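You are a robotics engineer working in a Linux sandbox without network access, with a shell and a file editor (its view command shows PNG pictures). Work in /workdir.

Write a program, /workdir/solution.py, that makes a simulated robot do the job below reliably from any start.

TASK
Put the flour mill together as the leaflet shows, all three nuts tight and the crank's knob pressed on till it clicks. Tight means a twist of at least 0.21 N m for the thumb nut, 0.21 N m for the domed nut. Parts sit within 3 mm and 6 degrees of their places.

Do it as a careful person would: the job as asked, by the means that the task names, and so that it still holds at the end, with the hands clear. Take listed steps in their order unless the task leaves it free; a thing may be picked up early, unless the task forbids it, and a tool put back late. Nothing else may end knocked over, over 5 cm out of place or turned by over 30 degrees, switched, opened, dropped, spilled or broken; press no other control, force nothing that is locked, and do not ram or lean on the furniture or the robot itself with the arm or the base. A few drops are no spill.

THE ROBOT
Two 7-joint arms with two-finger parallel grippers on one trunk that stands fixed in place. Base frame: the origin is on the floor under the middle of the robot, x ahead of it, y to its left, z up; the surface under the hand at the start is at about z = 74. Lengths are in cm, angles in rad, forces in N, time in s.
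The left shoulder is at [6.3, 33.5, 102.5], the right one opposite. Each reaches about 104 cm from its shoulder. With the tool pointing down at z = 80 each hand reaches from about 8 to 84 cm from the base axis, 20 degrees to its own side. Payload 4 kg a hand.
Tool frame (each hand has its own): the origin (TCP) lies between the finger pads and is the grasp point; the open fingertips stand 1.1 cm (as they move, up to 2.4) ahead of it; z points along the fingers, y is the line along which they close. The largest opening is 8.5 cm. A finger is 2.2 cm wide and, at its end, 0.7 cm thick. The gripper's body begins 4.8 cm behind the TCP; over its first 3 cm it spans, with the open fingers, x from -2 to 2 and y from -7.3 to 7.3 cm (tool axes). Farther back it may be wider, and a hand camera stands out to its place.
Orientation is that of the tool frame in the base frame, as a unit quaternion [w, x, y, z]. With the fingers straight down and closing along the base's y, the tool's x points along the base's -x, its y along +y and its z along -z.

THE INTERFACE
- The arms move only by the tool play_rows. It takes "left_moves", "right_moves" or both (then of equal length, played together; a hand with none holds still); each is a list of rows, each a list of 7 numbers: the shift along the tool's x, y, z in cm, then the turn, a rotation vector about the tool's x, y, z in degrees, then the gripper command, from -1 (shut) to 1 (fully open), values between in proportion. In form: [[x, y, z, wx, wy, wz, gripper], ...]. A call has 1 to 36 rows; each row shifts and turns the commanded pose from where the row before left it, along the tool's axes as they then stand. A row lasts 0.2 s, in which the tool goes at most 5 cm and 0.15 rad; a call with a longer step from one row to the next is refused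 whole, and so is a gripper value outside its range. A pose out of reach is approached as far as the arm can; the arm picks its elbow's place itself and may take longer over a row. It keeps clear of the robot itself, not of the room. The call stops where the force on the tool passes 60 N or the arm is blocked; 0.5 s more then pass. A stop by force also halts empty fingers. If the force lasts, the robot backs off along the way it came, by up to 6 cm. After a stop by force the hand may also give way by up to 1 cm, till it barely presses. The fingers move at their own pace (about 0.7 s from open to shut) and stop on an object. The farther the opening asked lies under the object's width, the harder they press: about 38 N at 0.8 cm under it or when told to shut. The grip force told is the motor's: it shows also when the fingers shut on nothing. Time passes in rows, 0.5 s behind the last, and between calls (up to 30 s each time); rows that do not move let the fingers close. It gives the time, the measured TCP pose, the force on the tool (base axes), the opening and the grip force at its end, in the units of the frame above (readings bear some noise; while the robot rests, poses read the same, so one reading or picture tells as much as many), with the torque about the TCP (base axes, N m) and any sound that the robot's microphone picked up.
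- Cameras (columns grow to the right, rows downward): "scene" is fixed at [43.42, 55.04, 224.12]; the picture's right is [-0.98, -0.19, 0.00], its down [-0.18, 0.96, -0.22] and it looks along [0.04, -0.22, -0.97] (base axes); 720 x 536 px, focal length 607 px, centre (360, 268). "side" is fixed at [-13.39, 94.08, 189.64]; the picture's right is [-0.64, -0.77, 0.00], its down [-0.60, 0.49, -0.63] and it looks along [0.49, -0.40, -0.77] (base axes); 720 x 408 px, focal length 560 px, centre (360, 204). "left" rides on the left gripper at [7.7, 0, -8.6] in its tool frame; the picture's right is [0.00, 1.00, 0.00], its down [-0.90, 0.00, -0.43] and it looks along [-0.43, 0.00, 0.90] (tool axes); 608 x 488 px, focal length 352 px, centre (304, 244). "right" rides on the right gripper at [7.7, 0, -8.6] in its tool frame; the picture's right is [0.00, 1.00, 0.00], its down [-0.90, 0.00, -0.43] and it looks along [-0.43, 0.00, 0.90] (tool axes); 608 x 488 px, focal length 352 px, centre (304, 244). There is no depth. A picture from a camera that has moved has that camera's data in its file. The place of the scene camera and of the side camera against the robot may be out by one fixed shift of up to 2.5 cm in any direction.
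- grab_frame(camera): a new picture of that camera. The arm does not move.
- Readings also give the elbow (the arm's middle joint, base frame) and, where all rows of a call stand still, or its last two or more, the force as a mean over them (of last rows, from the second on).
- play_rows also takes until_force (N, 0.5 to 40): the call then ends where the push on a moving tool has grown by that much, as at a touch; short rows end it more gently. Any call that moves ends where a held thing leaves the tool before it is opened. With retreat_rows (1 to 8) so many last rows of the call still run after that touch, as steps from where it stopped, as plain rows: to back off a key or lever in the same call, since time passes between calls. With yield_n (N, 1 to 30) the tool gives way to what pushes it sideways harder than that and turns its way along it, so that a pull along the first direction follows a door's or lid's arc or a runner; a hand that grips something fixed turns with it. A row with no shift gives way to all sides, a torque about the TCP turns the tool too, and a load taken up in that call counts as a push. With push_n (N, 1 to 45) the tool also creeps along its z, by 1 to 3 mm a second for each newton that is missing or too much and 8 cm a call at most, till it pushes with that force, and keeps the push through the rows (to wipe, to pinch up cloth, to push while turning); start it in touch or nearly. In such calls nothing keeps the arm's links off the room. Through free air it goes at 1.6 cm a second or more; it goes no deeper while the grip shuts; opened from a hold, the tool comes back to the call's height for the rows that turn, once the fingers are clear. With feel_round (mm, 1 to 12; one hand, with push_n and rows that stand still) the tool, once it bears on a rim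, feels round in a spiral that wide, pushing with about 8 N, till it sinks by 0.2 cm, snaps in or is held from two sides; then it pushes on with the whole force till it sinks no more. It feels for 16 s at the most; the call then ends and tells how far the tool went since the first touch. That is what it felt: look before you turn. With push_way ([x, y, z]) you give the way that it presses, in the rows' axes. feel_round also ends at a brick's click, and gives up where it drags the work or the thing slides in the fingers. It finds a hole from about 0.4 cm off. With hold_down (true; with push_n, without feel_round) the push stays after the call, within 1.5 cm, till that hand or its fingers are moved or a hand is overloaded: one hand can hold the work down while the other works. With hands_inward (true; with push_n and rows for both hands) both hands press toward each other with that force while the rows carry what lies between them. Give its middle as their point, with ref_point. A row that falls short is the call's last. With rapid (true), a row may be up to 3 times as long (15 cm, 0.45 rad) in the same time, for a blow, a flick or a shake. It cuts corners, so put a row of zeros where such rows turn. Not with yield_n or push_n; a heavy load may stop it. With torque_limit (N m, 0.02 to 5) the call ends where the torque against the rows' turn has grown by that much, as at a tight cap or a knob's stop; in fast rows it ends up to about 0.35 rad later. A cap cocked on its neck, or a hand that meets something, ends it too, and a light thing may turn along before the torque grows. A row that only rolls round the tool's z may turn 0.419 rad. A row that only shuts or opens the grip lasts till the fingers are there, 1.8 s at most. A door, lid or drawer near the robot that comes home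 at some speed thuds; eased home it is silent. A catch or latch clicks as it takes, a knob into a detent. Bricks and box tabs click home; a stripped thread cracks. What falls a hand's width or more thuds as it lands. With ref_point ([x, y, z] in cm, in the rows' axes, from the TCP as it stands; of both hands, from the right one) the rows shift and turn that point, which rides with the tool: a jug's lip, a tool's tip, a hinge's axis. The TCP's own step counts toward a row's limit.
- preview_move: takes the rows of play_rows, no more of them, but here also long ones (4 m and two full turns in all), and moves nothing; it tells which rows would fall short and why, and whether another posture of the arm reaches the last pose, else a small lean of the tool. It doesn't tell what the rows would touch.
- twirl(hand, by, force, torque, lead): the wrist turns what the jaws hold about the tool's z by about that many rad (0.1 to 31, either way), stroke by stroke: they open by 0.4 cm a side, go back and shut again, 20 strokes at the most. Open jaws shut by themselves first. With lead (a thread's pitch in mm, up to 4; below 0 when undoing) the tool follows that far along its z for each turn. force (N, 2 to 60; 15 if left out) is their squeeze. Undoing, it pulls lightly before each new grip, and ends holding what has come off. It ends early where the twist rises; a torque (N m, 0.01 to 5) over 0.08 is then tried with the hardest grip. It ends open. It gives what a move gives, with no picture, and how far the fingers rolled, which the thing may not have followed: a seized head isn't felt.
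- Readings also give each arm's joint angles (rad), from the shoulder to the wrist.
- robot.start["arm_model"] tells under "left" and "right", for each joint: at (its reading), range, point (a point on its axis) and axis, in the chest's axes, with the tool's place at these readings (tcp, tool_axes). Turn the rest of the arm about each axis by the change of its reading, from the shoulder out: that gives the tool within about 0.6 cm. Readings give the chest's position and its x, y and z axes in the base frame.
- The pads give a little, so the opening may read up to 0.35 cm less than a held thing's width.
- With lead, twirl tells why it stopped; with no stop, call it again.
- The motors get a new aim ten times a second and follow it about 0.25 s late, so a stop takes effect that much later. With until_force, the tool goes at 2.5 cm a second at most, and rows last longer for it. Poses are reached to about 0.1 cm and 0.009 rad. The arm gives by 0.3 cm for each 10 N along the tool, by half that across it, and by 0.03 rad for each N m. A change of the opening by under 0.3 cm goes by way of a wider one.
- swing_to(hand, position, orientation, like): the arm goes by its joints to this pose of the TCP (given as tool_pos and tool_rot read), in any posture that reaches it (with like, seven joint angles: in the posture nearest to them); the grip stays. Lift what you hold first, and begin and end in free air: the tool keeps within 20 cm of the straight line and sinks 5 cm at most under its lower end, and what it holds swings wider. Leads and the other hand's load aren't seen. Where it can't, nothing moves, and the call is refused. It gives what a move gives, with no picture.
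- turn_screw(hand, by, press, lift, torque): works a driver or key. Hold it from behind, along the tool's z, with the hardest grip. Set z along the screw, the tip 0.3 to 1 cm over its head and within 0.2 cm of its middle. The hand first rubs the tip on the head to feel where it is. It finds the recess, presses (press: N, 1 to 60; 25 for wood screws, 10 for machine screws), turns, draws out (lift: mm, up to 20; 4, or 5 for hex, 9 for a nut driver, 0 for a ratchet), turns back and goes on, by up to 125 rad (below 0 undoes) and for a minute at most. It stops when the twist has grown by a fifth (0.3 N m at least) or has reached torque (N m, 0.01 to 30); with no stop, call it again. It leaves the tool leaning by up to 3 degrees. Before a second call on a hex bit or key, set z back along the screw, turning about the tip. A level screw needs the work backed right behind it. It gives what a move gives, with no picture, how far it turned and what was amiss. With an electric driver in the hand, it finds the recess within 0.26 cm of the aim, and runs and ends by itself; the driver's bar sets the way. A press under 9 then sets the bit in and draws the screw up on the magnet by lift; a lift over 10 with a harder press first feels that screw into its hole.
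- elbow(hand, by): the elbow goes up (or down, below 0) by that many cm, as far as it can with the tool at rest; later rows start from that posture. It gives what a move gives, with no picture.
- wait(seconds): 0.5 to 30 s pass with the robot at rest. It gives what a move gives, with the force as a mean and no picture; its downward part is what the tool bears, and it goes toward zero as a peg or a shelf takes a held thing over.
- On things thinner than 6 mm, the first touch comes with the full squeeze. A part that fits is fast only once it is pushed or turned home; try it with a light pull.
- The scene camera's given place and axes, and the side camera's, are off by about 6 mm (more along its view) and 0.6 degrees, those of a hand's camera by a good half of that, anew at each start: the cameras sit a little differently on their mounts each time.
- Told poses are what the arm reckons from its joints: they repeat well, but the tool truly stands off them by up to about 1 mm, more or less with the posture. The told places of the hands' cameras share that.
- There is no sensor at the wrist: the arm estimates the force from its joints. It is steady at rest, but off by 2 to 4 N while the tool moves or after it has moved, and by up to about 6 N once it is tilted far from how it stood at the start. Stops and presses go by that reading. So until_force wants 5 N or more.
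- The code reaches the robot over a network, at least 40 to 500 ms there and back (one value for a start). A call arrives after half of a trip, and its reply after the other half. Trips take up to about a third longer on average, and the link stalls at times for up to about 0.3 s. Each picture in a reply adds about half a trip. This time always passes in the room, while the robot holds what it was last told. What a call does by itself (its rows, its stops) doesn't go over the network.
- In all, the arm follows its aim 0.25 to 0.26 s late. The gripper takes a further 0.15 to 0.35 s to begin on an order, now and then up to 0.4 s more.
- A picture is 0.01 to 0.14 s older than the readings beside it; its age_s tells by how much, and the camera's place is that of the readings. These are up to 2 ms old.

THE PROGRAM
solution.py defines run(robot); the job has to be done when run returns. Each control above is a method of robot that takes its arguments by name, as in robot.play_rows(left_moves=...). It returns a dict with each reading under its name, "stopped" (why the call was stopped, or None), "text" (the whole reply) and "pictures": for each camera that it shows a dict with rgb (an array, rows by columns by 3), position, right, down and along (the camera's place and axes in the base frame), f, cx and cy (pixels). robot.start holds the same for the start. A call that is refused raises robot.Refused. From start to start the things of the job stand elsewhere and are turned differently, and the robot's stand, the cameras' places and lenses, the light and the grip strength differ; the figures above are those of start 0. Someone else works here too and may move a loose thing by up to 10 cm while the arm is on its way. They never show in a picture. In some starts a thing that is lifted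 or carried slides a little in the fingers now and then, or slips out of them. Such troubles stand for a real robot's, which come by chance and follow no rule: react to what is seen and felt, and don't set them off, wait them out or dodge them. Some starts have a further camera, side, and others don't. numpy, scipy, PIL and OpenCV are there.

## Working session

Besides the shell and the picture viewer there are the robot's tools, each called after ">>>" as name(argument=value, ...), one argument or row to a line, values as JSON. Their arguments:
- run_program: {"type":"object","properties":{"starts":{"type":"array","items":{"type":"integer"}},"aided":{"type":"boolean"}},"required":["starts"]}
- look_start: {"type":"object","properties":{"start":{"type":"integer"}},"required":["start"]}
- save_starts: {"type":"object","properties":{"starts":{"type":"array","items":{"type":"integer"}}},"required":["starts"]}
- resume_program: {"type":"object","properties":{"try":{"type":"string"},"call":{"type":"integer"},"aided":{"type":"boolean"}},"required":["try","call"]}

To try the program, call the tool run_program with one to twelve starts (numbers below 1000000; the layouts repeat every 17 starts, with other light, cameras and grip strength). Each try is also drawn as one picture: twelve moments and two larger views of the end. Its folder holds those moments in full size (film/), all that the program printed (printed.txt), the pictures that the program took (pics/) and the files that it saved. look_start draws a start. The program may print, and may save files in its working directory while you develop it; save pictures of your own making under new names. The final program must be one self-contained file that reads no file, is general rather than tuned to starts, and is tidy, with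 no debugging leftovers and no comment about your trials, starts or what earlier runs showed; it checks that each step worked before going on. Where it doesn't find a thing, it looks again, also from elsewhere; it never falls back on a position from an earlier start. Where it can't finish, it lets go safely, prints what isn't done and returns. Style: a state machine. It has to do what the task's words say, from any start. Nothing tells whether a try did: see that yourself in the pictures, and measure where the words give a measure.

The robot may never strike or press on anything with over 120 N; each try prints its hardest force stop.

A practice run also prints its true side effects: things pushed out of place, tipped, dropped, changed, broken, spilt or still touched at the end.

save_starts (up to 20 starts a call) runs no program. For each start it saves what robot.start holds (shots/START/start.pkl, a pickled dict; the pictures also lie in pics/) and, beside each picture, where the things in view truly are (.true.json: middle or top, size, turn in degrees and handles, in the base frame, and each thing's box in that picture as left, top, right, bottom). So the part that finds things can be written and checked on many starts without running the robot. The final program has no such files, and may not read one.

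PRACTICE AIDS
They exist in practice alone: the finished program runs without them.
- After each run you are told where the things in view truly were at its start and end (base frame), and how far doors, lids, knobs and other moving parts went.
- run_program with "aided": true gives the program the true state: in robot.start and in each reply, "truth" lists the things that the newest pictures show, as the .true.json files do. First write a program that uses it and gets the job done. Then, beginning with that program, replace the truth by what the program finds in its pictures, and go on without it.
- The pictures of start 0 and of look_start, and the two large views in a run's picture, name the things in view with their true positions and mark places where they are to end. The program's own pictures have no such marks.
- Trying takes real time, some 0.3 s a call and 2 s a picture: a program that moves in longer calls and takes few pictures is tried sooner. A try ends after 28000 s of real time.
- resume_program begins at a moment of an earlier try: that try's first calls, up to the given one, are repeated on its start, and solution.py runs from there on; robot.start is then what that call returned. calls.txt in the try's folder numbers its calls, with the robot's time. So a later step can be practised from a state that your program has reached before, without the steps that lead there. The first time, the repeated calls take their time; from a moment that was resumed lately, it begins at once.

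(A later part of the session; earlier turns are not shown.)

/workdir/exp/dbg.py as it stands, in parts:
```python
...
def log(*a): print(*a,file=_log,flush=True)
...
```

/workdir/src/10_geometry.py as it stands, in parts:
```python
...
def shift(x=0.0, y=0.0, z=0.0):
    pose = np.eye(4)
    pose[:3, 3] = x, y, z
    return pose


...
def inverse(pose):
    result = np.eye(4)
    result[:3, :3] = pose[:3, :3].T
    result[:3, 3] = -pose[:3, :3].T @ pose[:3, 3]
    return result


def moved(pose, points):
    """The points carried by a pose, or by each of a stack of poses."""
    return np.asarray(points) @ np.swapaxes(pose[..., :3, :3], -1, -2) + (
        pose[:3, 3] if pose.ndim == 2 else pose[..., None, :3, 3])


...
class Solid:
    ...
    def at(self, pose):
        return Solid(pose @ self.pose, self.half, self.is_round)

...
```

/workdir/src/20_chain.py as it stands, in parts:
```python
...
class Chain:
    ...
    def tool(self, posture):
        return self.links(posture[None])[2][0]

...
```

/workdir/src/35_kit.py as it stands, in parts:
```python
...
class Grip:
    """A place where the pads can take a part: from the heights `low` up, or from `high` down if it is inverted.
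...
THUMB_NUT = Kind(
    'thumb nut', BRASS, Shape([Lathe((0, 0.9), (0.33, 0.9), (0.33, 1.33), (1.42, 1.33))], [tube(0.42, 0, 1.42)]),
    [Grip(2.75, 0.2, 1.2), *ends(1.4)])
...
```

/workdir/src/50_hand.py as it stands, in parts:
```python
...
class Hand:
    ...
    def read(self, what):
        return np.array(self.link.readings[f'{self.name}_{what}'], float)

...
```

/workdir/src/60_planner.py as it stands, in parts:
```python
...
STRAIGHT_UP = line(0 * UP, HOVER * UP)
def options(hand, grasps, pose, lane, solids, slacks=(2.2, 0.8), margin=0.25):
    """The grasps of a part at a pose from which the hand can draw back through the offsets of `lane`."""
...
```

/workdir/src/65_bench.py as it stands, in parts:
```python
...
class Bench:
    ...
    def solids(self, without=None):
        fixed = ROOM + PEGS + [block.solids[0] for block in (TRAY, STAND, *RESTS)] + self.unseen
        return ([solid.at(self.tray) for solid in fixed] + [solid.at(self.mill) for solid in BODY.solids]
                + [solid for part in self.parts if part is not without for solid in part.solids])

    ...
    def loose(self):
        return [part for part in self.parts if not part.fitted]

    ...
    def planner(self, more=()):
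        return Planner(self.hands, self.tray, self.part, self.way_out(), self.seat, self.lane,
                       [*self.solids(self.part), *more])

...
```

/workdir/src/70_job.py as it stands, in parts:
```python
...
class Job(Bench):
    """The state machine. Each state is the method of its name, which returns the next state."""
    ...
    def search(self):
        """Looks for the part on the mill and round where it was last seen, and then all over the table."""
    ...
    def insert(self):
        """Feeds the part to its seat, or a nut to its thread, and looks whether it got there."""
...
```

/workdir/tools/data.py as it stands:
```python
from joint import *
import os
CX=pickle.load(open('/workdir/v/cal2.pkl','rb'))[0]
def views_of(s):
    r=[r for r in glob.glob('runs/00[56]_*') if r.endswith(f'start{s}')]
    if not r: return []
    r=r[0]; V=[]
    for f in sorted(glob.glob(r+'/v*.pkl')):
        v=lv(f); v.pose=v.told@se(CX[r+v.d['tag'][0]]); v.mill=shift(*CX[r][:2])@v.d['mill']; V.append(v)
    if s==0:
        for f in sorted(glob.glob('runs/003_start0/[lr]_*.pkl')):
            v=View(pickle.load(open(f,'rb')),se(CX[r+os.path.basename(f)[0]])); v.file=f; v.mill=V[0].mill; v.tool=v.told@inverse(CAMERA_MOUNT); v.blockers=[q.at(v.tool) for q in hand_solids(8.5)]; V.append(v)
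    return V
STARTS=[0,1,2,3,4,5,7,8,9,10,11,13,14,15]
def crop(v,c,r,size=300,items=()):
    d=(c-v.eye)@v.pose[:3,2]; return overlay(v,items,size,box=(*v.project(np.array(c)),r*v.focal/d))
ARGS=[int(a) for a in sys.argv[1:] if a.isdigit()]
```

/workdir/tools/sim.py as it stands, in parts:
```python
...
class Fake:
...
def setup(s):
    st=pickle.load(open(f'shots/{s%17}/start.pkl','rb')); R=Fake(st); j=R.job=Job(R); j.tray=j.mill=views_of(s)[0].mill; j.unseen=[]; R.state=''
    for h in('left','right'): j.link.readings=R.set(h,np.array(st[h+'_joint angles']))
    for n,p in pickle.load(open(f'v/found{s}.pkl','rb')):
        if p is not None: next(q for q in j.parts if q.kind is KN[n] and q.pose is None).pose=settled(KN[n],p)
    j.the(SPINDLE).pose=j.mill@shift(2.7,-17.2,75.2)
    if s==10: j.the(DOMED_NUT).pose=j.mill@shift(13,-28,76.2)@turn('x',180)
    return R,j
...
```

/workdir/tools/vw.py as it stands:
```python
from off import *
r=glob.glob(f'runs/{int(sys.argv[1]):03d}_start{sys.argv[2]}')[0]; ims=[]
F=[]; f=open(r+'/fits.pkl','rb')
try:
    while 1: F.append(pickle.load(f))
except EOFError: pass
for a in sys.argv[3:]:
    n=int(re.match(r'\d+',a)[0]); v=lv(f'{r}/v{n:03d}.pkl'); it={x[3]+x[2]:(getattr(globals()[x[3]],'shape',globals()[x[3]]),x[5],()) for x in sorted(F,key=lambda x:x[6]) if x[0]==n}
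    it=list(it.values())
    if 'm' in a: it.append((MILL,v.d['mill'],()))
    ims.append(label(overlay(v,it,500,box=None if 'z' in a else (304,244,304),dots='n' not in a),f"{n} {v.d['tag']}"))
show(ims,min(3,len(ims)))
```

```bash
cd /workdir && grep -n "SETBACK" runs/017_start1029/log.txt | head -20; n=$(grep -n "SETBACK carry thumb nut" runs/017_start1029/log.txt | tail -1 | cut -d: -f1); sed -n "$((n-32)),$((n+12))p" runs/017_start1029/log.txt | cut -c1-220; cat tools/sim.py; ls runs/017_start1029/s*.pkl | tail -12
```

```text
102:!! SETBACK set_down thumb nut the left arm stopped short
134:!! SETBACK pick drawer the left hand stopped short
218:!! SETBACK pick drawer the left hand stopped short
892:!! SETBACK pick bridge bar the left hand stopped short
1040:!! SETBACK carry thumb nut the left arm stopped short
1106:!! SETBACK approach thumb nut no grasp suits it
1126:!! SETBACK approach thumb nut no grasp suits it
1188:!! SETBACK approach thumb nut no grasp suits it
1241:!! SETBACK approach thumb nut no grasp suits it
1260:!! SETBACK approach thumb nut no grasp suits it
1321:!! SETBACK approach thumb nut no grasp suits it
1375:!! SETBACK approach thumb nut no grasp suits it
1439:!! SETBACK approach thumb nut no grasp suits it
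1492:!! SETBACK approach thumb nut no grasp suits it
1510:!! SETBACK approach thumb nut no grasp suits it
RELEASE bush cpu 188 
  #563 1229s l play_1  [-0.16  0.25 97.88] F [-2  0  0] w 3.68   
  #564 1233s l play_17 {'until_force': 12} [ -0.18   0.25 106.16] F [-2  0 -1] w 3.68   
CHECK bush cpu 188 
  look v134 call 565
    fit track BODY sup 0.72 c [-1.06 -0.01 85.99] d [ 0.05 -0.01  0.  ] rot [ 0.  0. -0.] yaw 0.1 tilt 0.0
    fit track BODY sup 0.72 c [-1.06 -0.01 85.99] d [ 0.05 -0.01  0.  ] rot [-0.  0. -0.] yaw 0.1 tilt 0.0
    fit measure BUSH sup 0.64 c [-0.09 -0.03 95.65] d [-0.09 -0.03  0.  ] rot [-0. -0.  0.] yaw 70.0 tilt 0.0
    fit measure BUSH sup 0.65 c [-0.1  -0.03 95.65] d [ 0.   -0.02  0.  ] rot [ 0. -0. -0.] yaw 70.0 tilt 0.0
    likeness 0.64
CHOOSE bush cpu 188 {'wswing_to': 499, 'wgrab_frame': 113, 'wplay_rows': 1017}
APPROACH thumb nut cpu 188 
  #566 1236s l swing  [ -9.25 -14.23  96.96] F [-1  0  0] w 3.68   
  #567 1238s l swing  [ -9.19 -14.2   83.7 ] F [-2  0  2] w 3.68   
  #568 1239s l play_1  [ -9.19 -14.2   83.74] F [-2  0  1] w 4.99   
  look v135 call 569
    fit measure THUMB_NUT sup 0.80 c [ -9.14 -14.16  75.91] d [ 0.05  0.03 -0.  ] rot [-0. -0.  0.] yaw 0.1 tilt 0.0
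    fit measure THUMB_NUT sup 0.80 c [ -9.13 -14.16  75.91] d [-0.04  0.03 -0.  ] rot [-0. -0.  0.] yaw 0.1 tilt 0.0
    likeness 0.80
    fit is_other_way_up NUT_FOOT sup 0.28 c [ -9.37 -14.52  76.55] d [ 0.07  0.04 -0.02] rot [-5.9 -7.  -0. ] yaw -100.2 tilt 170.9
    move left cost 0.9 fam (0, 0, 0, 1.15) w 2.75 spin 285 open 5.0 -> None
PICK thumb nut cpu 189 
  #570 1240s l play_2  [ -9.16 -14.18  82.8 ] F [-1 -1  2] w 4.99   
  #571 1243s l play_11 {'until_force': 8} [ -9.13 -14.16  77.85] F [ 0 -1  2] w 4.99   
  #572 1244s l play_2  [ -9.13 -14.16  77.87] F [ 0 -1  1] w 4.99   
  #573 1246s l play_1  [ -9.13 -14.16  77.88] F [-1 -1  2] w 2.59   
  #574 1247s l play_6  [ -9.16 -14.18  83.81] F [-1  0 -2] w 2.59 part [ -9.17 -14.18  81.13]  
  look v136 call 575
    fit inspect_load THUMB_NUT sup 0.67 c [ -9.15 -14.16  81.81] d [0.01 0.03 0.  ] rot [-0.2 -0.   0. ] yaw 0.1 tilt 0.2
CARRY thumb nut cpu 190 
  #576 1252s l swing  [ -9.04 -14.19 110.99] F [ 0 -2  0] w 0.0 part [ -9.03 -14.16 108.32]  {'heard': 'thud'}
  #577 1252s l swing  [ -9.04 -14.2  110.99] F [0 0 0] w 0.0 part [ -9.04 -14.17 108.32] stopped (left hand): the held thing left the tool; the commanded pose is now the measured one 
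!! SETBACK carry thumb nut the left arm stopped short
RECOVER thumb nut cpu 190 
  #578 1254s l play_1  [ -9.04 -14.19 111.  ] F [0 1 0] w 0.99   
SEARCH thumb nut cpu 190 
  #579 1256s l swing  [-14.08 -23.5   95.99] F [-1 -1  0] w 0.99   
  #580 1258s l play_1  [-14.08 -23.48  95.96] F [-2  0  1] w 8.51   
  look v137 call 581
  #582 1260s l swing  [-14.05 -13.47  95.97] F [-1 -1  0] w 8.51   
  look v138 call 583
  #584 1261s l swing  [ -4.04 -16.1   94.1 ] F [-3 -1  0] w 8.51   
  look v139 call 585
  #586 1263s l swing  [ -3.98 -13.47  95.97] F [-2 -1 -1] w 8.51   
  look v140 call 587
"""kinematic dry run: python tools/sim.py STARTS"""
import off,types,time,traceback
from data import *
from find1 import KN
G=vars(off)
class Fake:
    Refused=KeyError
    def __init__(s,st):
        s.start=st; s.r={k:v for k,v in st.items() if k!='pictures'}; s.n=0; s.looks=0; s.notes=[]
    def hand(s,h): return getattr(s.job,h)
    def T(s,h): return s.hand(h).chain.links(np.array([s.r[h+'_joint angles']]))[2][0]
    def set(s,h,q):
        s.r=dict(s.r); s.r[h+'_joint angles']=list(q); T=s.T(h); s.r[h+'_tool_pos']=T[:3,3]; s.r[h+'_tool_rot']=quaternion(T); s.r['stopped']=None; s.r['text']=''
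        c=s.hand(h).chain
        if min((q-c.low).min(),(c.high-q).min())<0: s.note('limit')
        return s.r
    def note(s,t):
        t=f'{t}:{s.job.part.kind.name[:5] if s.job.part else ""}:{s.state}'
        if t not in s.notes: s.notes.append(t)
    def swing_to(s,hand,like,**k): s.n+=1; return s.set(hand,np.array(like))
    def play_rows(s,left_moves=None,right_moves=None,**k):
        s.n+=1; h='left' if left_moves else 'right'; H=s.hand(h); T=s.T(h); q=np.array(s.r[h+'_joint angles']); j=s.job; stop=None
        for row in left_moves or right_moves:
            T=T@shift(*row[:3])@twist(np.radians(row[3:6])); q=H.chain.polished(q,T); s.set(h,q)
            if distance(T,s.T(h))>.2: s.note('short')
            if s.state=='insert' and j.height<0.01 and 'until_force' in k: stop='touch'; break
        L=H.load; H.load=np.zeros((0,4)); op=H.opening; H.opening=0
        g=H.gaps(q[None],j.obstacles(H,j.part if H is j.hand else j.the(CRANK)))[0]; H.load=L; H.opening=op
        if g<-.12: s.note(f'hit{g:.1f}')
        w=(row[6]+1)/2*WIDEST
        if w<.01: w=j.move.option.grasp.width if (s.state=='pick' or j.held is not None) and H is j.hand else (.75 if H is j.helper else 0)
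        s.r[h+'_gripper_width']=w; s.r['stopped']=stop; s.r['heard']='snap' if s.state=='press' else ''
        return s.r
    def twirl(s,hand,**k):
        s.r['stopped']='torque'; s.r['fingers rolled']=40; return s.r
    def wait(s,**k): return s.r
    def grab_frame(s,camera):
        s.looks+=1; C=s.T(camera)@CAMERA_MOUNT
        return dict(pictures={camera:dict(s.start['pictures'][camera],position=C[:3,3],right=C[:3,0],down=C[:3,1],along=C[:3,2])})
G['fit']=lambda v,sh,p,*a,**k:(p,.9); G['sweep']=lambda v,sh,p,*a,**k:p; G['likeness']=lambda *a:.9; G['fit_held']=lambda v,k,p,*a:(p,.9)
Bench.is_other_way_up=lambda *a:False
def setup(s):
    st=pickle.load(open(f'shots/{s%17}/start.pkl','rb')); R=Fake(st); j=R.job=Job(R); j.tray=j.mill=views_of(s)[0].mill; j.unseen=[]; R.state=''
    for h in('left','right'): j.link.readings=R.set(h,np.array(st[h+'_joint angles']))
    for n,p in pickle.load(open(f'v/found{s}.pkl','rb')):
        if p is not None: next(q for q in j.parts if q.kind is KN[n] and q.pose is None).pose=settled(KN[n],p)
    j.the(SPINDLE).pose=j.mill@shift(2.7,-17.2,75.2)
    if s==10: j.the(DOMED_NUT).pose=j.mill@shift(13,-28,76.2)@turn('x',180)
    return R,j
def go(R,j,tag):
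    t0=time.time(); state=State.CHOOSE; o=''
    while state is not State.END:
        R.state=state.name.lower()
        try: state=getattr(j,R.state)()
        except Setback as e: o+=f' !!{R.state} {j.part.kind.name}: {e}'; break
        if state is State.PICK: m=j.move; o+=f" {j.part.kind.name[:3]}{'' if j.part is j.loose[0] else '*'}:{m.hand.name[0]}{m.option.grasp.family[3]}"
    print(tag,f'{time.time()-t0:.0f}s calls {R.n} looks {R.looks}',o if '-v' in sys.argv or '!!' in o else '',*R.notes,flush=True)
if __name__=='__main__':
    for s in ARGS: go(*setup(s),s)
runs/017_start1029/s0565.pkl
runs/017_start1029/s0587.pkl
runs/017_start1029/s0611.pkl
runs/017_start1029/s0624.pkl
runs/017_start1029/s0677.pkl
runs/017_start1029/s0722.pkl
runs/017_start1029/s0734.pkl
runs/017_start1029/s0786.pkl
runs/017_start1029/s0832.pkl
runs/017_start1029/s0887.pkl
runs/017_start1029/s0932.pkl
runs/017_start1029/s0943.pkl
```

```bash
cd /workdir && export OMP_NUM_THREADS=1 OPENBLAS_NUM_THREADS=1 && python tools/vw.py 017 1029 280n 281n 282n 283n
```

```text
(no output)
```

View /workdir/v/a.png

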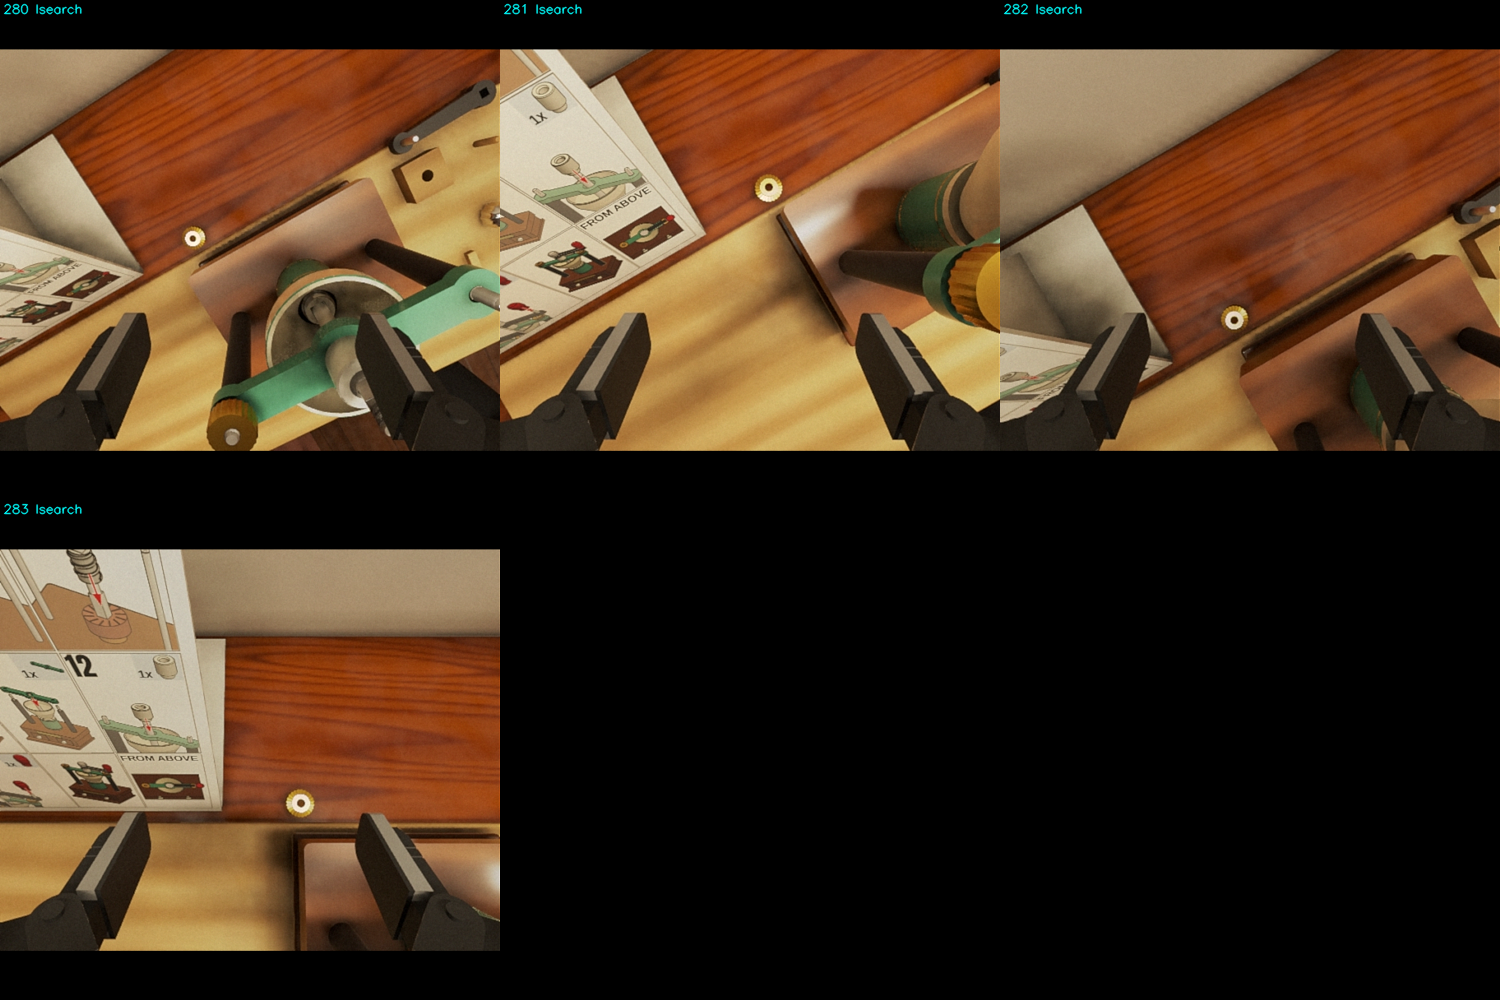

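```bash
cd /workdir && export OMP_NUM_THREADS=1 OPENBLAS_NUM_THREADS=1 && nproc && free -g | head -2
cat > tools/st.py <<'E'
from sim import *
def load(f):
    d=pickle.load(open(f,'rb')); s=int(re.search(r'start(\d+)',f).group(1))
    st=pickle.load(open(f'shots/{s%17}/start.pkl','rb')); st={**st,**d['read'],'arm_model':d['arm']}
    R=Fake(st); j=R.job=Job(R); j.tray,j.mill=d['tray'],d['mill']; j.unseen=[]; R.state=''
    for p,q,f in zip(j.parts,d['poses'],d['fitted']): p.pose,p.fitted=q,f
    j.part=j.loose[0] if j.loose else None; j.hand=j.left
    return R,j
E
cat > /tmp/t1.py <<'E'
import sys; sys.path.insert(0,'tools')
from st import *
R,j=load('runs/017_start1029/s0932.pkl'); p=j.part
print(j.left.chain.lengths,j.left.chain.shoulder,p.centre)
for lean in (0,3,5,7,10,12,15,20,25):
  o=[]
  for dx in (0,-.6,.6):
    g=[x._replace(tool=x.tool@shift(dx)) for l in (lean,-lean) for x in Grip(2.75,.2,1.2,leans=(l,)).grasps]
    for sl,m in (((2.2,.8),.25),((2.2,.8,.45),-.05)):
        o.append(len(options(j.left,g,p.pose,STRAIGHT_UP,j.solids(p),sl,m)))
  print(lean,o)
E
python /tmp/t1.py
```

```text
1
               total        used        free      shared  buff/cache   available
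Mem:               3           0           2           0           0           3
[42.077 31.427 30.95 ] [  5.99  32.98 102.49] [77.527 31.579 74.71 ]
0 [0, 0, 0, 2, 0, 0]
3 [2, 4, 0, 0, 5, 6]
5 [0, 2, 0, 0, 4, 8]
7 [0, 1, 0, 0, 3, 5]
10 [0, 0, 0, 0, 0, 3]
12 [0, 0, 0, 0, 0, 1]
15 [0, 0, 0, 0, 0, 0]
20 [0, 0, 0, 0, 0, 0]
25 [0, 0, 0, 0, 0, 0]
```

```bash
cd /workdir && export OMP_NUM_THREADS=1 OPENBLAS_NUM_THREADS=1 && cat > /tmp/t2.py <<'E'
import sys; sys.path.insert(0,'tools')
from st import *
for s in (0,1,2,3,4,5,7,8,9,10,11,13,14,15):
    R,j=setup(s); print(s,j.mill[:2,3].round(1),end='; ')
E
python /tmp/t2.py; echo; cat tools/slips.py; for r in 12 14 15 17; do python tools/slips.py $r 2>&1 | cut -c1-200 | head -40; done
```

```text
0 [58.4 22.5]; 1 [53.4 32.5]; 2 [48.3 32.4]; 3 [53.2 27.6]; 4 [58.2 22.5]; 5 [63.3 22.5]; 7 [58.3 22.5]; 8 [48.2 32.5]; 9 [68.3 22.4]; 10 [48.2 32.5]; 11 [53.3 32.5]; 13 [53.3 27.5]; 14 [53.3 22.5]; 15 [58.2 22.5]; 
import re,sys,glob,numpy as np
for r in sorted(glob.glob(f'/workdir/runs/{int(sys.argv[1]):03d}_*')):
    L=open(r+'/log.txt').read().split('\n'); st=''; n=0
    for i,l in enumerate(L):
        if re.match('[A-Z]',l): st=l.split(' cpu')[0]
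        if l.startswith('  look') and 'inspect_load' in L[i+1]:
            n+=1; F=[]
            for k in L[i+1:i+6]:
                m=re.search(r'inspect_load \w+ sup (\S+) c \[(.*?)\] d \[(.*?)\].*tilt (\S+)',k)
                if m: F.append((float(m[1]),np.array(m[2].split(),float),np.array(m[3].split(),float),float(m[4])))
            T=[(np.array(a.split(),float),float(b)) for a,b in re.findall(r'TRUE \[(.*?)\] yaw \S+ tilt (\S+)',l)]
            if not T:
                if F[0][0]<.3: print(r[-7:],l.split()[1],st,'no truth',[f[0] for f in F])
                continue
            c,t=min(T,key=lambda e:np.linalg.norm(e[0]-F[0][1])); e=c-F[0][1]
            if np.linalg.norm(e)>.25 or abs(t-F[0][3])>2.5 or F[0][0]<.3: print(r[-7:],l.split()[1],st,'true-prior',(e+F[0][2]).round(2),'tilt',t,'| near',F[0][0],e.round(2),F[0][3],'| far',F[-1][0],(c-F[-1][1]).round(2),F[-1][3])
    print(r[-7:],n,'looks')
_start1 v32 CARRY bearing true-prior [-0.12  0.08 -0.08] tilt 0.0 | near 0.71 [-0.18  0.14 -0.15] 0.2 | far 0.71 [-0.18  0.14 -0.15] 0.2
_start1 v67 INSERT hopper true-prior [-0.27  0.07 -0.01] tilt 2.0 | near 0.72 [-0.25  0.07 -0.1 ] 0.2 | far 0.72 [-0.25  0.07 -0.1 ] 0.2
_start1 48 looks
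start17 6 looks
start19 v76 CARRY hopper true-prior [-0.11 -0.09  0.09] tilt 4.0 | near 0.55 [-0.11 -0.09  0.09] 0.2 | far 0.55 [-0.11 -0.09  0.09] 0.2
start19 v77 INSERT hopper true-prior [-0.19 -0.06  0.09] tilt 4.0 | near 0.63 [-0.14 -0.04  0.03] 0.1 | far 0.63 [-0.14 -0.04  0.03] 0.1
start19 v99 PICK bush true-prior [-0.11 -0.05 -0.07] tilt 90.0 | near 0.56 [-0.1  -0.06 -0.05] 92.7 | far 0.56 [-0.1  -0.06 -0.05] 92.7
start19 v100 SET_DOWN bush true-prior [-0.1  -0.08  0.02] tilt 3.0 | near 0.68 [-0.1  -0.08  0.02] 0.2 | far 0.68 [-0.1  -0.08  0.02] 0.2
start19 65 looks
start24 v38 CARRY spindle true-prior [-0.04 -0.07 -0.31] tilt 1.0 | near 0.54 [-0.03 -0.08 -0.28] 0.3 | far 0.54 [-0.03 -0.08 -0.28] 0.3
start24 v39 INSERT spindle true-prior [-0.01 -0.14 -0.26] tilt 0.0 | near 0.6 [ 0.01 -0.15 -0.25] 0.3 | far 0.6 [ 0.01 -0.15 -0.25] 0.3
start24 v68 PICK hopper true-prior [ 0.2   0.03 -0.26] tilt 3.0 | near 0.46 [ 0.16 -0.32 -0.32] 0.1 | far 0.46 [ 0.16 -0.32 -0.32] 0.1
start24 v92 PICK bush true-prior [ 0.07  0.01 -0.01] tilt 90.0 | near 0.64 [ 0.08  0.02 -0.02] 92.9 | far 0.64 [ 0.08  0.02 -0.02] 92.9
start24 v93 SET_DOWN bush true-prior [ 0.04 -0.05  0.04] tilt 3.0 | near 0.75 [ 0.04 -0.05  0.04] 0.1 | far 0.75 [ 0.04 -0.05  0.04] 0.1
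start24 v95 PICK bush true-prior [ 0.07 -0.1   0.03] tilt 0.0 | near 0.69 [ 0.09 -0.08  0.09] 2.9 | far 0.69 [ 0.09 -0.08  0.09] 2.9
start24 v96 CARRY bush true-prior [ 0.02 -0.02  0.01] tilt 3.0 | near 0.69 [ 0.02 -0.02  0.01] 0.2 | far 0.69 [ 0.02 -0.02  0.01] 0.2
start24 66 looks
start25 v33 INSERT bearing true-prior [0.24 0.05 0.08] tilt 0.0 | near 0.58 [0.24 0.05 0.08] 0.2 | far 0.58 [0.24 0.05 0.08] 0.2
start25 v70 INSERT hopper true-prior [ 0.01 -0.18  0.21] tilt 6.0 | near 0.57 [ 0.12 -0.04  0.06] 0.7 | far 0.57 [ 0.12 -0.04  0.06] 0.7
start25 v71 INSERT hopper true-prior [ 0.05 -0.06  0.05] tilt 5.0 | near 0.55 [ 0.05 -0.06  0.05] 0.1 | far 0.55 [ 0.05 -0.06  0.05] 0.1
start25 v74 PICK pillar true-prior [ 0.09 -0.06  0.08] tilt 0.0 | near 0.72 [ 0.11 -0.17  0.18] 0.3 | far 0.72 [ 0.11 -0.17  0.18] 0.3
start25 v75 CARRY pillar true-prior [ 0.23 -0.03  0.12] tilt 0.0 | near 0.66 [ 0.23 -0.03  0.12] 0.3 | far 0.66 [ 0.23 -0.03  0.12] 0.3
start25 v76 INSERT pillar true-prior [ 0.22 -0.04  0.1 ] tilt 0.0 | near 0.56 [ 0.22 -0.02  0.12] 0.1 | far 0.56 [ 0.22 -0.02  0.12] 0.1
start25 v79 PICK pillar true-prior [ 0.14 -0.04  0.04] tilt 0.0 | near 0.72 [ 0.22 -0.14  0.16] 0.3 | far 0.72 [ 0.22 -0.14  0.16] 0.3
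start25 v81 INSERT pillar true-prior [ 0.19 -0.11  0.15] tilt 0.0 | near 0.59 [ 0.19 -0.11  0.15] 0.3 | far 0.59 [ 0.19 -0.11  0.15] 0.3
start25 v99 SET_DOWN bush true-prior [ 0.01 -0.05  0.07] tilt 3.0 | near 0.59 [ 0.01 -0.05  0.07] 0.2 | far 0.59 [ 0.01 -0.05  0.07] 0.2
start25 65 looks
start26 67 looks
start27 v153 INSERT domed nut no truth [0.29]
start27 94 looks
start29 63 looks
_start3 v103 PICK bearing true-prior [ 0.13 -0.22 -0.09] tilt 68.0 | near 0.76 [ 0.14 -0.3  -0.19] 66.9 | far 0.76 [ 0.14 -0.3  -0.19] 66.9
_start3 v106 PICK bearing true-prior [ 0.09 -0.08  0.01] tilt 1.0 | near 0.61 [ 0.12 -0.22  0.11] 0.2 | far 0.61 [ 0.12 -0.22  0.11] 0.2
_start3 v125 PICK lower millstone true-prior [ 0.08 -0.34  0.03] tilt 0.0 | near 0.83 [ 0.11 -0.38  0.01] 0.1 | far 0.83 [ 0.11 -0.38  0.01] 0.1
_start3 v127 INSERT lower millstone true-prior [-0.14 -0.35  0.06] tilt 0.0 | near 0.82 [-0.14 -0.35  0.06] 0.1 | far 0.82 [-0.14 -0.35  0.06] 0.1
_start3 v135 PICK upper millstone true-prior [ 0.24 -0.35  0.07] tilt 0.0 | near 0.66 [ 0.27 -0.28 -0.03] 0.3 | far 0.66 [ 0.27 -0.28 -0.03] 0.3
_start3 v136 CARRY upper millstone true-prior [-0.11 -0.25  0.06] tilt 0.0 | near 0.75 [-0.11 -0.25  0.06] 0.1 | far 0.75 [-0.11 -0.25  0.06] 0.1
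_start3 v137 INSERT upper millstone true-prior [-0.18 -0.35  0.08] tilt 23.0 | near 0.71 [-0.16 -0.35  0.05] 23.5 | far 0.71 [-0.16 -0.35  0.05] 23.5
_start3 v138 INSERT upper millstone true-prior [ 0.07 -0.21  0.15] tilt 7.0 | near 0.76 [ 0.02 -0.22  0.16] 6.7 | far 0.76 [ 0.02 -0.22  0.16] 6.7
_start3 v139 INSERT upper millstone true-prior [-0.1  -0.22  0.16] tilt 1.0 | near 0.72 [-0.1  -0.22  0.16] 1.1 | far 0.72 [-0.1  -0.22  0.16] 1.1
start34 67 looks
start35 v29 CARRY drawer true-prior [-0.33  0.12 -1.9 ] tilt 6.0 | near 0.36 [-0.24  0.13 -0.41] 0.4 | far 0.36 [-0.24  0.13 -0.41] 0.4
start35 66 looks
start37 v75 PICK lower millstone true-prior [ 0.06 -0.06  0.05] tilt 0.0 | near 0.83 [ 0.12 -0.07  0.11] 3.0 | far 0.83 [ 0.12 -0.07  0.11] 3.0
start37 v76 SET_DOWN lower millstone true-prior [-0.01 -0.1   0.05] tilt 3.0 | near 0.83 [-0.01 -0.1   0.05] 0.2 | far 0.83 [-0.01 -0.1   0.05] 0.2
start37 71 looks
start38 v115 SET_DOWN thumb nut true-prior [ 0.13  0.29 -0.16] tilt 3.0 | near 0.57 [ 0.13  0.15 -0.1 ] 0.1 | far 0.57 [ 0.13  0.15 -0.1 ] 0.1
start38 63 looks
start39 v99 PICK thumb nut true-prior [-0.13 -0.08  0.04] tilt 0.0 | near 0.69 [-0.21 -0.15  0.16] 0.1 | far 0.69 [-0.21 -0.15  0.16] 0.1
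start39 v101 INSERT thumb nut true-prior [-0.18 -0.08  0.12] tilt 0.0 | near 0.69 [-0.22 -0.09  0.1 ] 0.1 | far 0.69 [-0.22 -0.09  0.1 ] 0.1
start39 61 looks
start40 v56 PICK drawer true-prior [-0.11  0.08 -0.03] tilt 0.0 | near 0.64 [-0.2   0.07 -0.14] 0.1 | far 0.64 [-0.2   0.07 -0.14] 0.1
start40 v57 SET_DOWN drawer true-prior [-0.16  0.2  -0.18] tilt 0.0 | near 0.54 [-0.16  0.2  -0.18] 0.1 | far 0.54 [-0.16  0.2  -0.18] 0.1
start40 v107 INSERT hopper true-prior [-0.43 -0.03  0.47] tilt 7.0 | near 0.59 [-0.49 -0.05 -0.39] 3.7 | far 0.59 [-0.49 -0.05 -0.39] 3.7
start40 v108 INSERT hopper true-prior [-0.24 -0.05 -0.83] tilt 2.0 | near 0.69 [-0.28  0.08 -0.16] 0.5 | far 0.69 [-0.28  0.08 -0.16] 0.5
start40 v112 CARRY pillar true-prior [-0.15  0.07 -0.17] tilt 0.0 | near 0.8 [-0.1  -0.08  0.36] 1.0 | far 0.8 [-0.1  -0.08  0.36] 1.0
start40 v113 INSERT pillar true-prior [-0.08 -0.04  0.42] tilt 0.0 | near 0.52 [-0.08 -0.04  0.42] 0.4 | far 0.52 [-0.08 -0.04  0.42] 0.4
start40 70 looks
start44 v77 INSERT stone case true-prior [ 0.01 -0.04  0.07] tilt 4.0 | near 0.78 [-0.06 -0.06  0.09] 0.4 | far 0.78 [-0.06 -0.06  0.09] 0.4
start44 v82 INSERT hopper true-prior [-0.08 -0.07 -0.04] tilt 3.0 | near 0.7 [-0.07 -0.08 -0.15] 0.3 | far 0.7 [-0.07 -0.08 -0.15] 0.3
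start44 v111 PICK thumb nut true-prior [ 0.03 -0.04 -0.04] tilt 88.0 | near 0.59 [ 0.02 -0.01 -0.03] 91.2 | far 0.59 [ 0.02 -0.01 -0.03] 91.2
start44 v112 SET_DOWN thumb nut true-prior [ 0.15 -0.13 -0.04] tilt 87.0 | near 0.58 [ 0.15 -0.13 -0.04] 90.1 | far 0.58 [ 0.15 -0.13 -0.04] 90.1
start44 v122 PICK crank true-prior [0.14 0.04 0.11] tilt 0.0 | near 0.75 [ 0.12 -0.05  0.26] 3.7 | far 0.75 [ 0.12 -0.05  0.26] 3.7
start44 v123 CARRY crank true-prior [ 0.12 -0.05  0.19] tilt 4.0 | near 0.73 [ 0.12 -0.05  0.19] 0.0 | far 0.73 [ 0.12 -0.05  0.19] 0.0
start44 v181 PICK crank true-prior [0.1  0.02 0.11] tilt 83.0 | near 0.69 [ 0.12 -0.14 -0.24] 85.7 | far 0.69 [ 0.12 -0.14 -0.24] 85.7
start44 v182 SET_DOWN crank true-prior [ 0.08 -0.23 -0.15] tilt 43.0 | near 0.79 [ 0.08 -0.23 -0.15] 45.0 | far 0.79 [ 0.08 -0.23 -0.15] 45.0
start44 74 looks
start45 v27 PICK drawer true-prior [-0.05 -0.2  -0.03] tilt 0.0 | near 0.52 [-0.04 -0.26 -0.07] 0.0 | far 0.52 [-0.04 -0.26 -0.07] 0.0
start45 v63 PICK upper millstone true-prior [ 0.24 -0.24  0.05] tilt 0.0 | near 0.57 [ 0.23 -0.21  0.  ] 0.2 | far 0.57 [ 0.23 -0.21  0.  ] 0.2
start45 v65 INSERT upper millstone true-prior [-0.09 -0.25 -0.04] tilt 0.0 | near 0.68 [-0.09 -0.25 -0.04] 0.4 | far 0.68 [-0.09 -0.25 -0.04] 0.4
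start45 v81 PICK pillar true-prior [ 0.06 -0.38  0.01] tilt 0.0 | near 0.78 [ 0.05 -0.31  0.11] 0.1 | far 0.78 [ 0.05 -0.31  0.11] 0.1
start45 v82 CARRY pillar true-prior [ 0.12 -0.28  0.12] tilt 0.0 | near 0.78 [ 0.12 -0.28  0.12] 0.2 | far 0.78 [ 0.12 -0.28  0.12] 0.2
start45 v83 INSERT pillar true-prior [ 0.09 -0.24  0.08] tilt 0.0 | near 0.59 [ 0.09 -0.24  0.08] 0.1 | far 0.59 [ 0.09 -0.24  0.08] 0.1
start45 v86 PICK pillar true-prior [-0.   -0.3   0.02] tilt 0.0 | near 0.77 [ 0.01 -0.29  0.12] 0.1 | far 0.77 [ 0.01 -0.29  0.12] 0.1
start45 v87 CARRY pillar true-prior [ 0.11 -0.28  0.14] tilt 1.0 | near 0.7 [ 0.1  -0.27  0.16] 0.3 | far 0.7 [ 0.1  -0.27  0.16] 0.3
start45 v88 INSERT pillar true-prior [ 0.08 -0.3   0.12] tilt 0.0 | near 0.64 [ 0.08 -0.26  0.1 ] 0.2 | far 0.64 [ 0.08 -0.26  0.1 ] 0.2
start45 v97 PICK bridge bar true-prior [-0.06 -0.01 -0.19] tilt 9.0 | near 0.63 [-0.08 -0.19  0.03] 4.1 | far 0.63 [-0.08 -0.19  0.03] 4.1
start45 v98 CARRY bridge bar true-prior [-0.01 -0.19  0.02] tilt 9.0 | near 0.6 [-0.01 -0.19  0.02] 0.3 | far 0.6 [-0.01 -0.19  0.02] 0.3
start45 v99 INSERT bridge bar true-prior [ 0.01 -0.19  0.13] tilt 4.0 | near 0.6 [ 0.01 -0.15  0.04] 0.3 | far 0.6 [ 0.01 -0.15  0.04] 0.3
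start45 v100 INSERT bridge bar true-prior [ 0.05 -0.18  0.01] tilt 3.0 | near 0.65 [ 0.05 -0.18  0.01] 0.3 | far 0.65 [ 0.05 -0.18  0.01] 0.3
tart101 60 looks
tart136 72 looks
tart205 14 looks
tart308 v31 SET_DOWN drawer no truth [0.25]
tart308 73 looks
tart411 61 looks
start49 75 looks
tart514 60 looks
tart617 61 looks
tart720 70 looks
tart823 21 looks
art1029 52 looks
art1132 67 looks
art1235 68 looks
art1338 60 looks
art1441 66 looks
art1544 58 looks
art1647 70 looks
art1750 67 looks
art1853 80 looks
tart926 65 looks
```

```bash
cd /workdir && cat > tools/drops.py <<'E'
import re,sys,glob,numpy as np
for n in sys.argv[1:]:
  for r in sorted(glob.glob(f'/workdir/runs/{int(n):03d}_*')):
    try: L=open(r+'/log.txt').read().split('\n')
    except: continue
    st=''
    for i,l in enumerate(L):
        if re.match('[A-Z]',l): st=l.split(' cpu')[0]
        if 'held thing left' in l:
            m=re.search(r'part \[(.*?)\]',l); at=np.array(m[1].split(),float).round(0) if m else None
            f=next((k for k in L[i:] if k.startswith('    found') and st.split(' ',1)[1] in k),'')
            m=re.search(r'array\(\[(.*?)\]\), (\d+)',f)
            print(r[-12:].replace('start',''),st,l.split()[3],at,'->',(np.array(m[1].split(','),float).round(0),m[2]) if m else f)
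E
python tools/drops.py 10 11 12 14 15 17 | sed 's/array//; s/  */ /g'
```

```text
s/011_3 CARRY stone case swing [-9. 24. 95.] -> (([-13., 28., 78.]), '0')
/012_17 CARRY drawer swing [ 0. 17. 87.] -> 
s/012_3 CARRY drawer swing [ 0. 26. 88.] -> (([ 0., 17., 77.]), '0')
s/012_3 CARRY bearing swing [ 7. -21. 98.] -> (([ 17., -38., 75.]), '68')
s/012_3 CARRY bearing swing [ 1. 0. 85.] -> (([-11., 2., 76.]), '0')
s/012_3 PICK crank play_7 [ 8. -13. 81.] -> (([ 11., -17., 75.]), '90')
/014_34 SET_DOWN lower millstone swing [-3. 19. 93.] -> (([-4., 30., 76.]), '0')
/014_34 CARRY feed worm swing [ 1. 29. 92.] -> (([-0., 31., 77.]), '0')
/014_34 PICK upper millstone play_7 [ 4. 43. 81.] -> (([ 4., 43., 76.]), '0')
/014_34 CARRY stone case swing [-14. 29. 100.] -> (([-13., 29., 78.]), '0')
/014_34 CARRY bridge bar swing [-17. -28. 87.] -> (([-17., -26., 76.]), '0')
/014_35 CARRY lower millstone swing [-15. -0. 88.] -> (([-15., -0., 76.]), '0')
/014_35 CARRY stone case swing [-2. 23. 93.] -> (([-7., 32., 78.]), '0')
/014_35 PICK thumb nut play_7 [ -7. -14. 81.] -> (([ -8., -13., 76.]), '0')
/014_37 PICK lower millstone play_7 [ 2. 41. 81.] -> (([ 3., 39., 76.]), '0')
/014_37 CARRY lower millstone swing [ 6. 19. 92.] -> (([ 7., 18., 76.]), '0')
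/014_38 CARRY stone case swing [-14. 29. 100.] -> (([-15., 28., 78.]), '0')
/014_40 CARRY bearing swing [-15. -41. 100.] -> (([-15., -41., 76.]), '0')
/014_40 PICK bridge bar play_7 [-17. -28. 82.] -> (([-17., -28., 76.]), '0')
/014_40 SET_DOWN domed nut swing [ 13. -15. 108.] -> (([ 23., -11., 75.]), '157')
/014_44 INSERT crank play_14 [ -1. -0. 100.] -> (([-10., -5., 76.]), '90')
/014_45 SET_DOWN lower millstone swing [-2. 46. 95.] -> (([ 1., 50., 75.]), '0')
/014_45 CARRY bridge bar swing [ -6. -12. 99.] -> (([-12., -32., 76.]), '0')
/014_47 CARRY lower millstone swing [-13. 31. 93.] -> (([-14., 36., 76.]), '0')
/014_48 SET_DOWN drawer swing [ 0. 20. 81.] -> (([-1., 24., 77.]), '0')
/014_48 PICK thumb nut play_7 [ -3. -29. 81.] -> (([ -3., -29., 76.]), '0')
015_136 PICK lower millstone play_6 [-7. 44. 81.] -> (([-7., 46., 76.]), '18')
015_136 CARRY feed worm swing [ 2. 29. 93.] -> (([-0., 35., 76.]), '90')
015_136 CARRY crank swing [-10. -17. 100.] -> (([ -9., -22., 78.]), '0')
015_617 PICK upper millstone play_6 [-6. 41. 81.] -> (([-6., 41., 76.]), '0')
015_720 CARRY bearing swing [-15. -41. 100.] -> (([-15., -42., 76.]), '0')
015_823 CARRY drawer swing [ 0. 26. 88.] -> (([-0., 26., 77.]), '0')
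015_823 PICK drawer play_6 [-0. 26. 81.] -> (([-0., 26., 77.]), '0')
17_1029 SET_DOWN thumb nut swing [ 6. -0. 101.] -> (([ 9., 9., 75.]), '0')
17_1029 PICK drawer play_6 [ 0. 27. 80.] -> (([-0., 27., 77.]), '0')
17_1029 PICK bridge bar play_6 [-17. -28. 82.] -> (([-17., -28., 76.]), '0')
17_1029 CARRY thumb nut swing [ -9. -14. 108.] -> (([ -9., -14., 76.]), '0')
17_1647 PICK hopper play_6 [-14. 18. 81.] -> (([-13., 18., 79.]), '0')
17_1750 SET_DOWN upper millstone swing [-1. 22. 92.] -> (([-1., 39., 76.]), '0')
17_1750 PICK bridge bar play_6 [-17. -28. 82.] -> (([-17., -28., 76.]), '0')
17_1853 CARRY bearing swing [-4. 30. 99.] -> (([-3., 30., 76.]), '0')
```

```bash
cd /workdir && export OMP_NUM_THREADS=1 OPENBLAS_NUM_THREADS=1 && sed -n 78,125p runs/017_start1029/log.txt | grep -v "fit \|likeness" | cut -c1-170; cat > /tmp/t1.py <<'E'
import sys; sys.path.insert(0,'tools')
from st import *
R,j=load('runs/017_start1029/s0078.pkl')
finished = [solid.at(j.mill @ part.seat) for part in j.parts[2:] for solid in part.kind.shape.solids]
for p in j.parts:
    if p.kind is THUMB_NUT:
        j.part=p; print(moved(inverse(j.mill),p.centre))
        for m in (finished,()):
            S=j.planner(m).start; print([(k[0].name,k[1][1:],round(o.cost,1)) for k,o in S.items()])
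E
python /tmp/t1.py
```

```text
CHOOSE  cpu 41 {'wswing_to': 83, 'wgrab_frame': 17}
APPROACH thumb nut cpu 44 
  #53 133s r swing  [-20.58 -56.84 103.46] F [-2  0  2] w 8.51   
  #54 136s r swing  [-33.18 -60.53 112.  ] F [-2 -1  2] w 8.51   
  #55 138s l play_1  [-33.12  38.42 111.99] F [-1  1  0] w 4.93   
  #56 141s l swing  [ -5.94  27.36 103.24] F [ 0 -1 -1] w 4.93   
  #57 143s l swing  [10.88 -1.03 90.02] F [-1  0  0] w 4.93   
  #58 145s l swing  [10.86 -1.02 82.81] F [ 0 -1  1] w 4.93   
  look v20 call 59
    move left cost 6.8 fam (0, 0, 15, 1.15) w 2.75 spin 0 open 5.0 -> (array([ -4. , -16. ,  75.2]), 0, 0)
PICK thumb nut cpu 45 
  #60 146s l play_2  [10.94 -0.98 81.84] F [-2 -1  2] w 4.93   
  #61 149s l play_11 {'until_force': 8} [10.88 -0.97 76.8 ] F [0 0 2] w 4.93   
  #62 150s l play_2  [10.91 -0.97 76.83] F [-1  0  2] w 4.93   
  #63 151s l play_1  [10.91 -0.97 76.83] F [-1  0  2] w 2.75   
  #64 154s l play_7  [10.92 -0.95 82.78] F [-1  1 -2] w 2.75 part [11.28 -0.95 79.95]  
  look v21 call 65
SET_DOWN thumb nut cpu 46 
  #66 157s l swing  [  6.04  -0.32 104.  ] F [0 0 0] w 0.0 part [  6.38  -0.3  101.18] stopped (left hand): the held thing left the tool; the commanded pose is now the me
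!! SETBACK set_down thumb nut the left arm stopped short
RECOVER thumb nut cpu 46 
  #67 159s l play_1  [  6.04  -0.32 103.99] F [-1  0  0] w 0.99   
SEARCH thumb nut cpu 46 
  #68 163s l swing  [-0.19 -2.65 94.11] F [-1  2  0] w 0.99   
  #69 165s l play_1  [-0.18 -2.65 94.11] F [-1  1 -1] w 8.48   
  look v22 call 70
  #71 167s l swing  [ -4.14   7.93 103.96] F [-1  0 -2] w 8.48   
  #72 168s l swing  [-4.13  7.9  93.74] F [-2  1  1] w 8.48   
  look v23 call 73
  #74 170s l swing  [ -4.12   7.84 103.92] F [-1  2 -2] w 8.48   
  #75 172s l swing  [ 8.76 -3.79 94.12] F [-1  1  0] w 8.48   
  look v24 call 76
  #77 174s l swing  [ 8.71  6.24 94.14] F [ 0  0 -1] w 8.48   
  look v25 call 78
    seen thumb nut 0.60 [ 9.4  9.  74.7] t0 | 0.56 [ 9.3  9.  74.6] t7 | 0.54 [ 9.4  9.1 74.7] t180 |
    found thumb nut (array([ 9.37,  9.03, 74.71]), 0)
CHOOSE thumb nut cpu 48 {'wswing_to': 137, 'wgrab_frame': 21, 'wplay_rows': 15}
APPROACH drawer cpu 50 
  #79 180s l play_1  [ 8.75  6.26 94.19] F [ 0  1 -1] w 6.4   
  #80 182s l swing  [  8.87   6.21 103.98] F [-2  1 -2] w 6.4   
  #81 184s l swing  [ -2.28  17.24 104.04] F [ 0 -1  1] w 6.4   
  #82 186s l swing  [-2.26 17.24 84.32] F [-1  0  0] w 6.4   
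  look v26 call 83
[ -9.09  -14.144  75.91 ]
[('left', (0, 0, -35, 0.45), np.float64(4.7)), ('left', (0, 0, 35, 0.45), np.float64(2.5)), ('left', (0, 0, -15, 0.45), np.float64(2.9)), ('left', (0, 0, 25, 0.45), np.float64(2.3)), ('left', (0, 0, 15, 0.45), np.float64(2.0)), ('left', (0, 0, -15, 1.15), np.float64(1.4)), ('left', (0, 0, 55, 0.45), np.float64(3.1)), ('left', (0, 0, 15, 1.15), np.float64(0.5)), ('left', (0, 0, -35, 1.15), np.float64(3.2)), ('left', (0, 0, 0, 1.15), np.float64(0.1)), ('left', (0, 0, 25, 1.15), np.float64(0.8)), ('left', (0, 0, 55, 1.15), np.float64(1.3)), ('left', (0, 0, 35, 1.15), np.float64(1.0)), ('right', (0, 0, -35, 0.45), np.float64(5.0)), ('right', (0, 0, 35, 0.45), np.float64(2.4)), ('right', (0, 0, -15, 0.45), np.float64(3.2)), ('right', (0, 0, 55, 0.45), np.float64(2.8)), ('right', (0, 0, -15, 1.15), np.float64(1.8)), ('right', (0, 0, 15, 0.45), np.float64(2.1)), ('right', (0, 0, 55, 1.15), np.float64(1.3)), ('right', (0, 0, 25, 0.45), np.float64(2.2)), ('right', (0, 0, -35, 1.15), np.float64(3.5)), ('right', (0, 0, 15, 1.15), np.float64(0.6)), ('right', (0, 0, 0, 1.15), np.float64(0.6)), ('right', (0, 0, 25, 1.15), np.float64(0.7)), ('right', (0, 0, 35, 1.15), np.float64(0.9))]
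[('left', (0, 0, -35, 0.45), np.float64(4.7)), ('left', (0, 0, 35, 0.45), np.float64(2.5)), ('left', (0, 0, 25, 0.45), np.float64(2.3)), ('left', (0, 0, -15, 0.45), np.float64(2.9)), ('left', (0, 0, 15, 0.45), np.float64(2.0)), ('left', (0, 0, -15, 1.15), np.float64(1.4)), ('left', (0, 0, 55, 0.45), np.float64(3.1)), ('left', (0, 0, 15, 1.15), np.float64(0.5)), ('left', (0, 0, -35, 1.15), np.float64(3.2)), ('left', (0, 0, 0, 1.15), np.float64(0.1)), ('left', (0, 0, 25, 1.15), np.float64(0.8)), ('left', (0, 0, 55, 1.15), np.float64(1.3)), ('left', (0, 0, 35, 1.15), np.float64(1.0)), ('right', (0, 0, -35, 0.45), np.float64(5.0)), ('right', (0, 0, 35, 0.45), np.float64(2.4)), ('right', (0, 0, -15, 0.45), np.float64(3.2)), ('right', (0, 0, 55, 0.45), np.float64(2.8)), ('right', (0, 0, -15, 1.15), np.float64(1.8)), ('right', (0, 0, 15, 0.45), np.float64(2.1)), ('right', (0, 0, 55, 1.15), np.float64(1.3)), ('right', (0, 0, 25, 0.45), np.float64(2.2)), ('right', (0, 0, -35, 1.15), np.float64(3.5)), ('right', (0, 0, 15, 1.15), np.float64(0.6)), ('right', (0, 0, 0, 1.15), np.float64(0.6)), ('right', (0, 0, 25, 1.15), np.float64(0.7)), ('right', (0, 0, 35, 1.15), np.float64(0.9))]
[ 9.368  9.028 74.71 ]
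[]
[]
```

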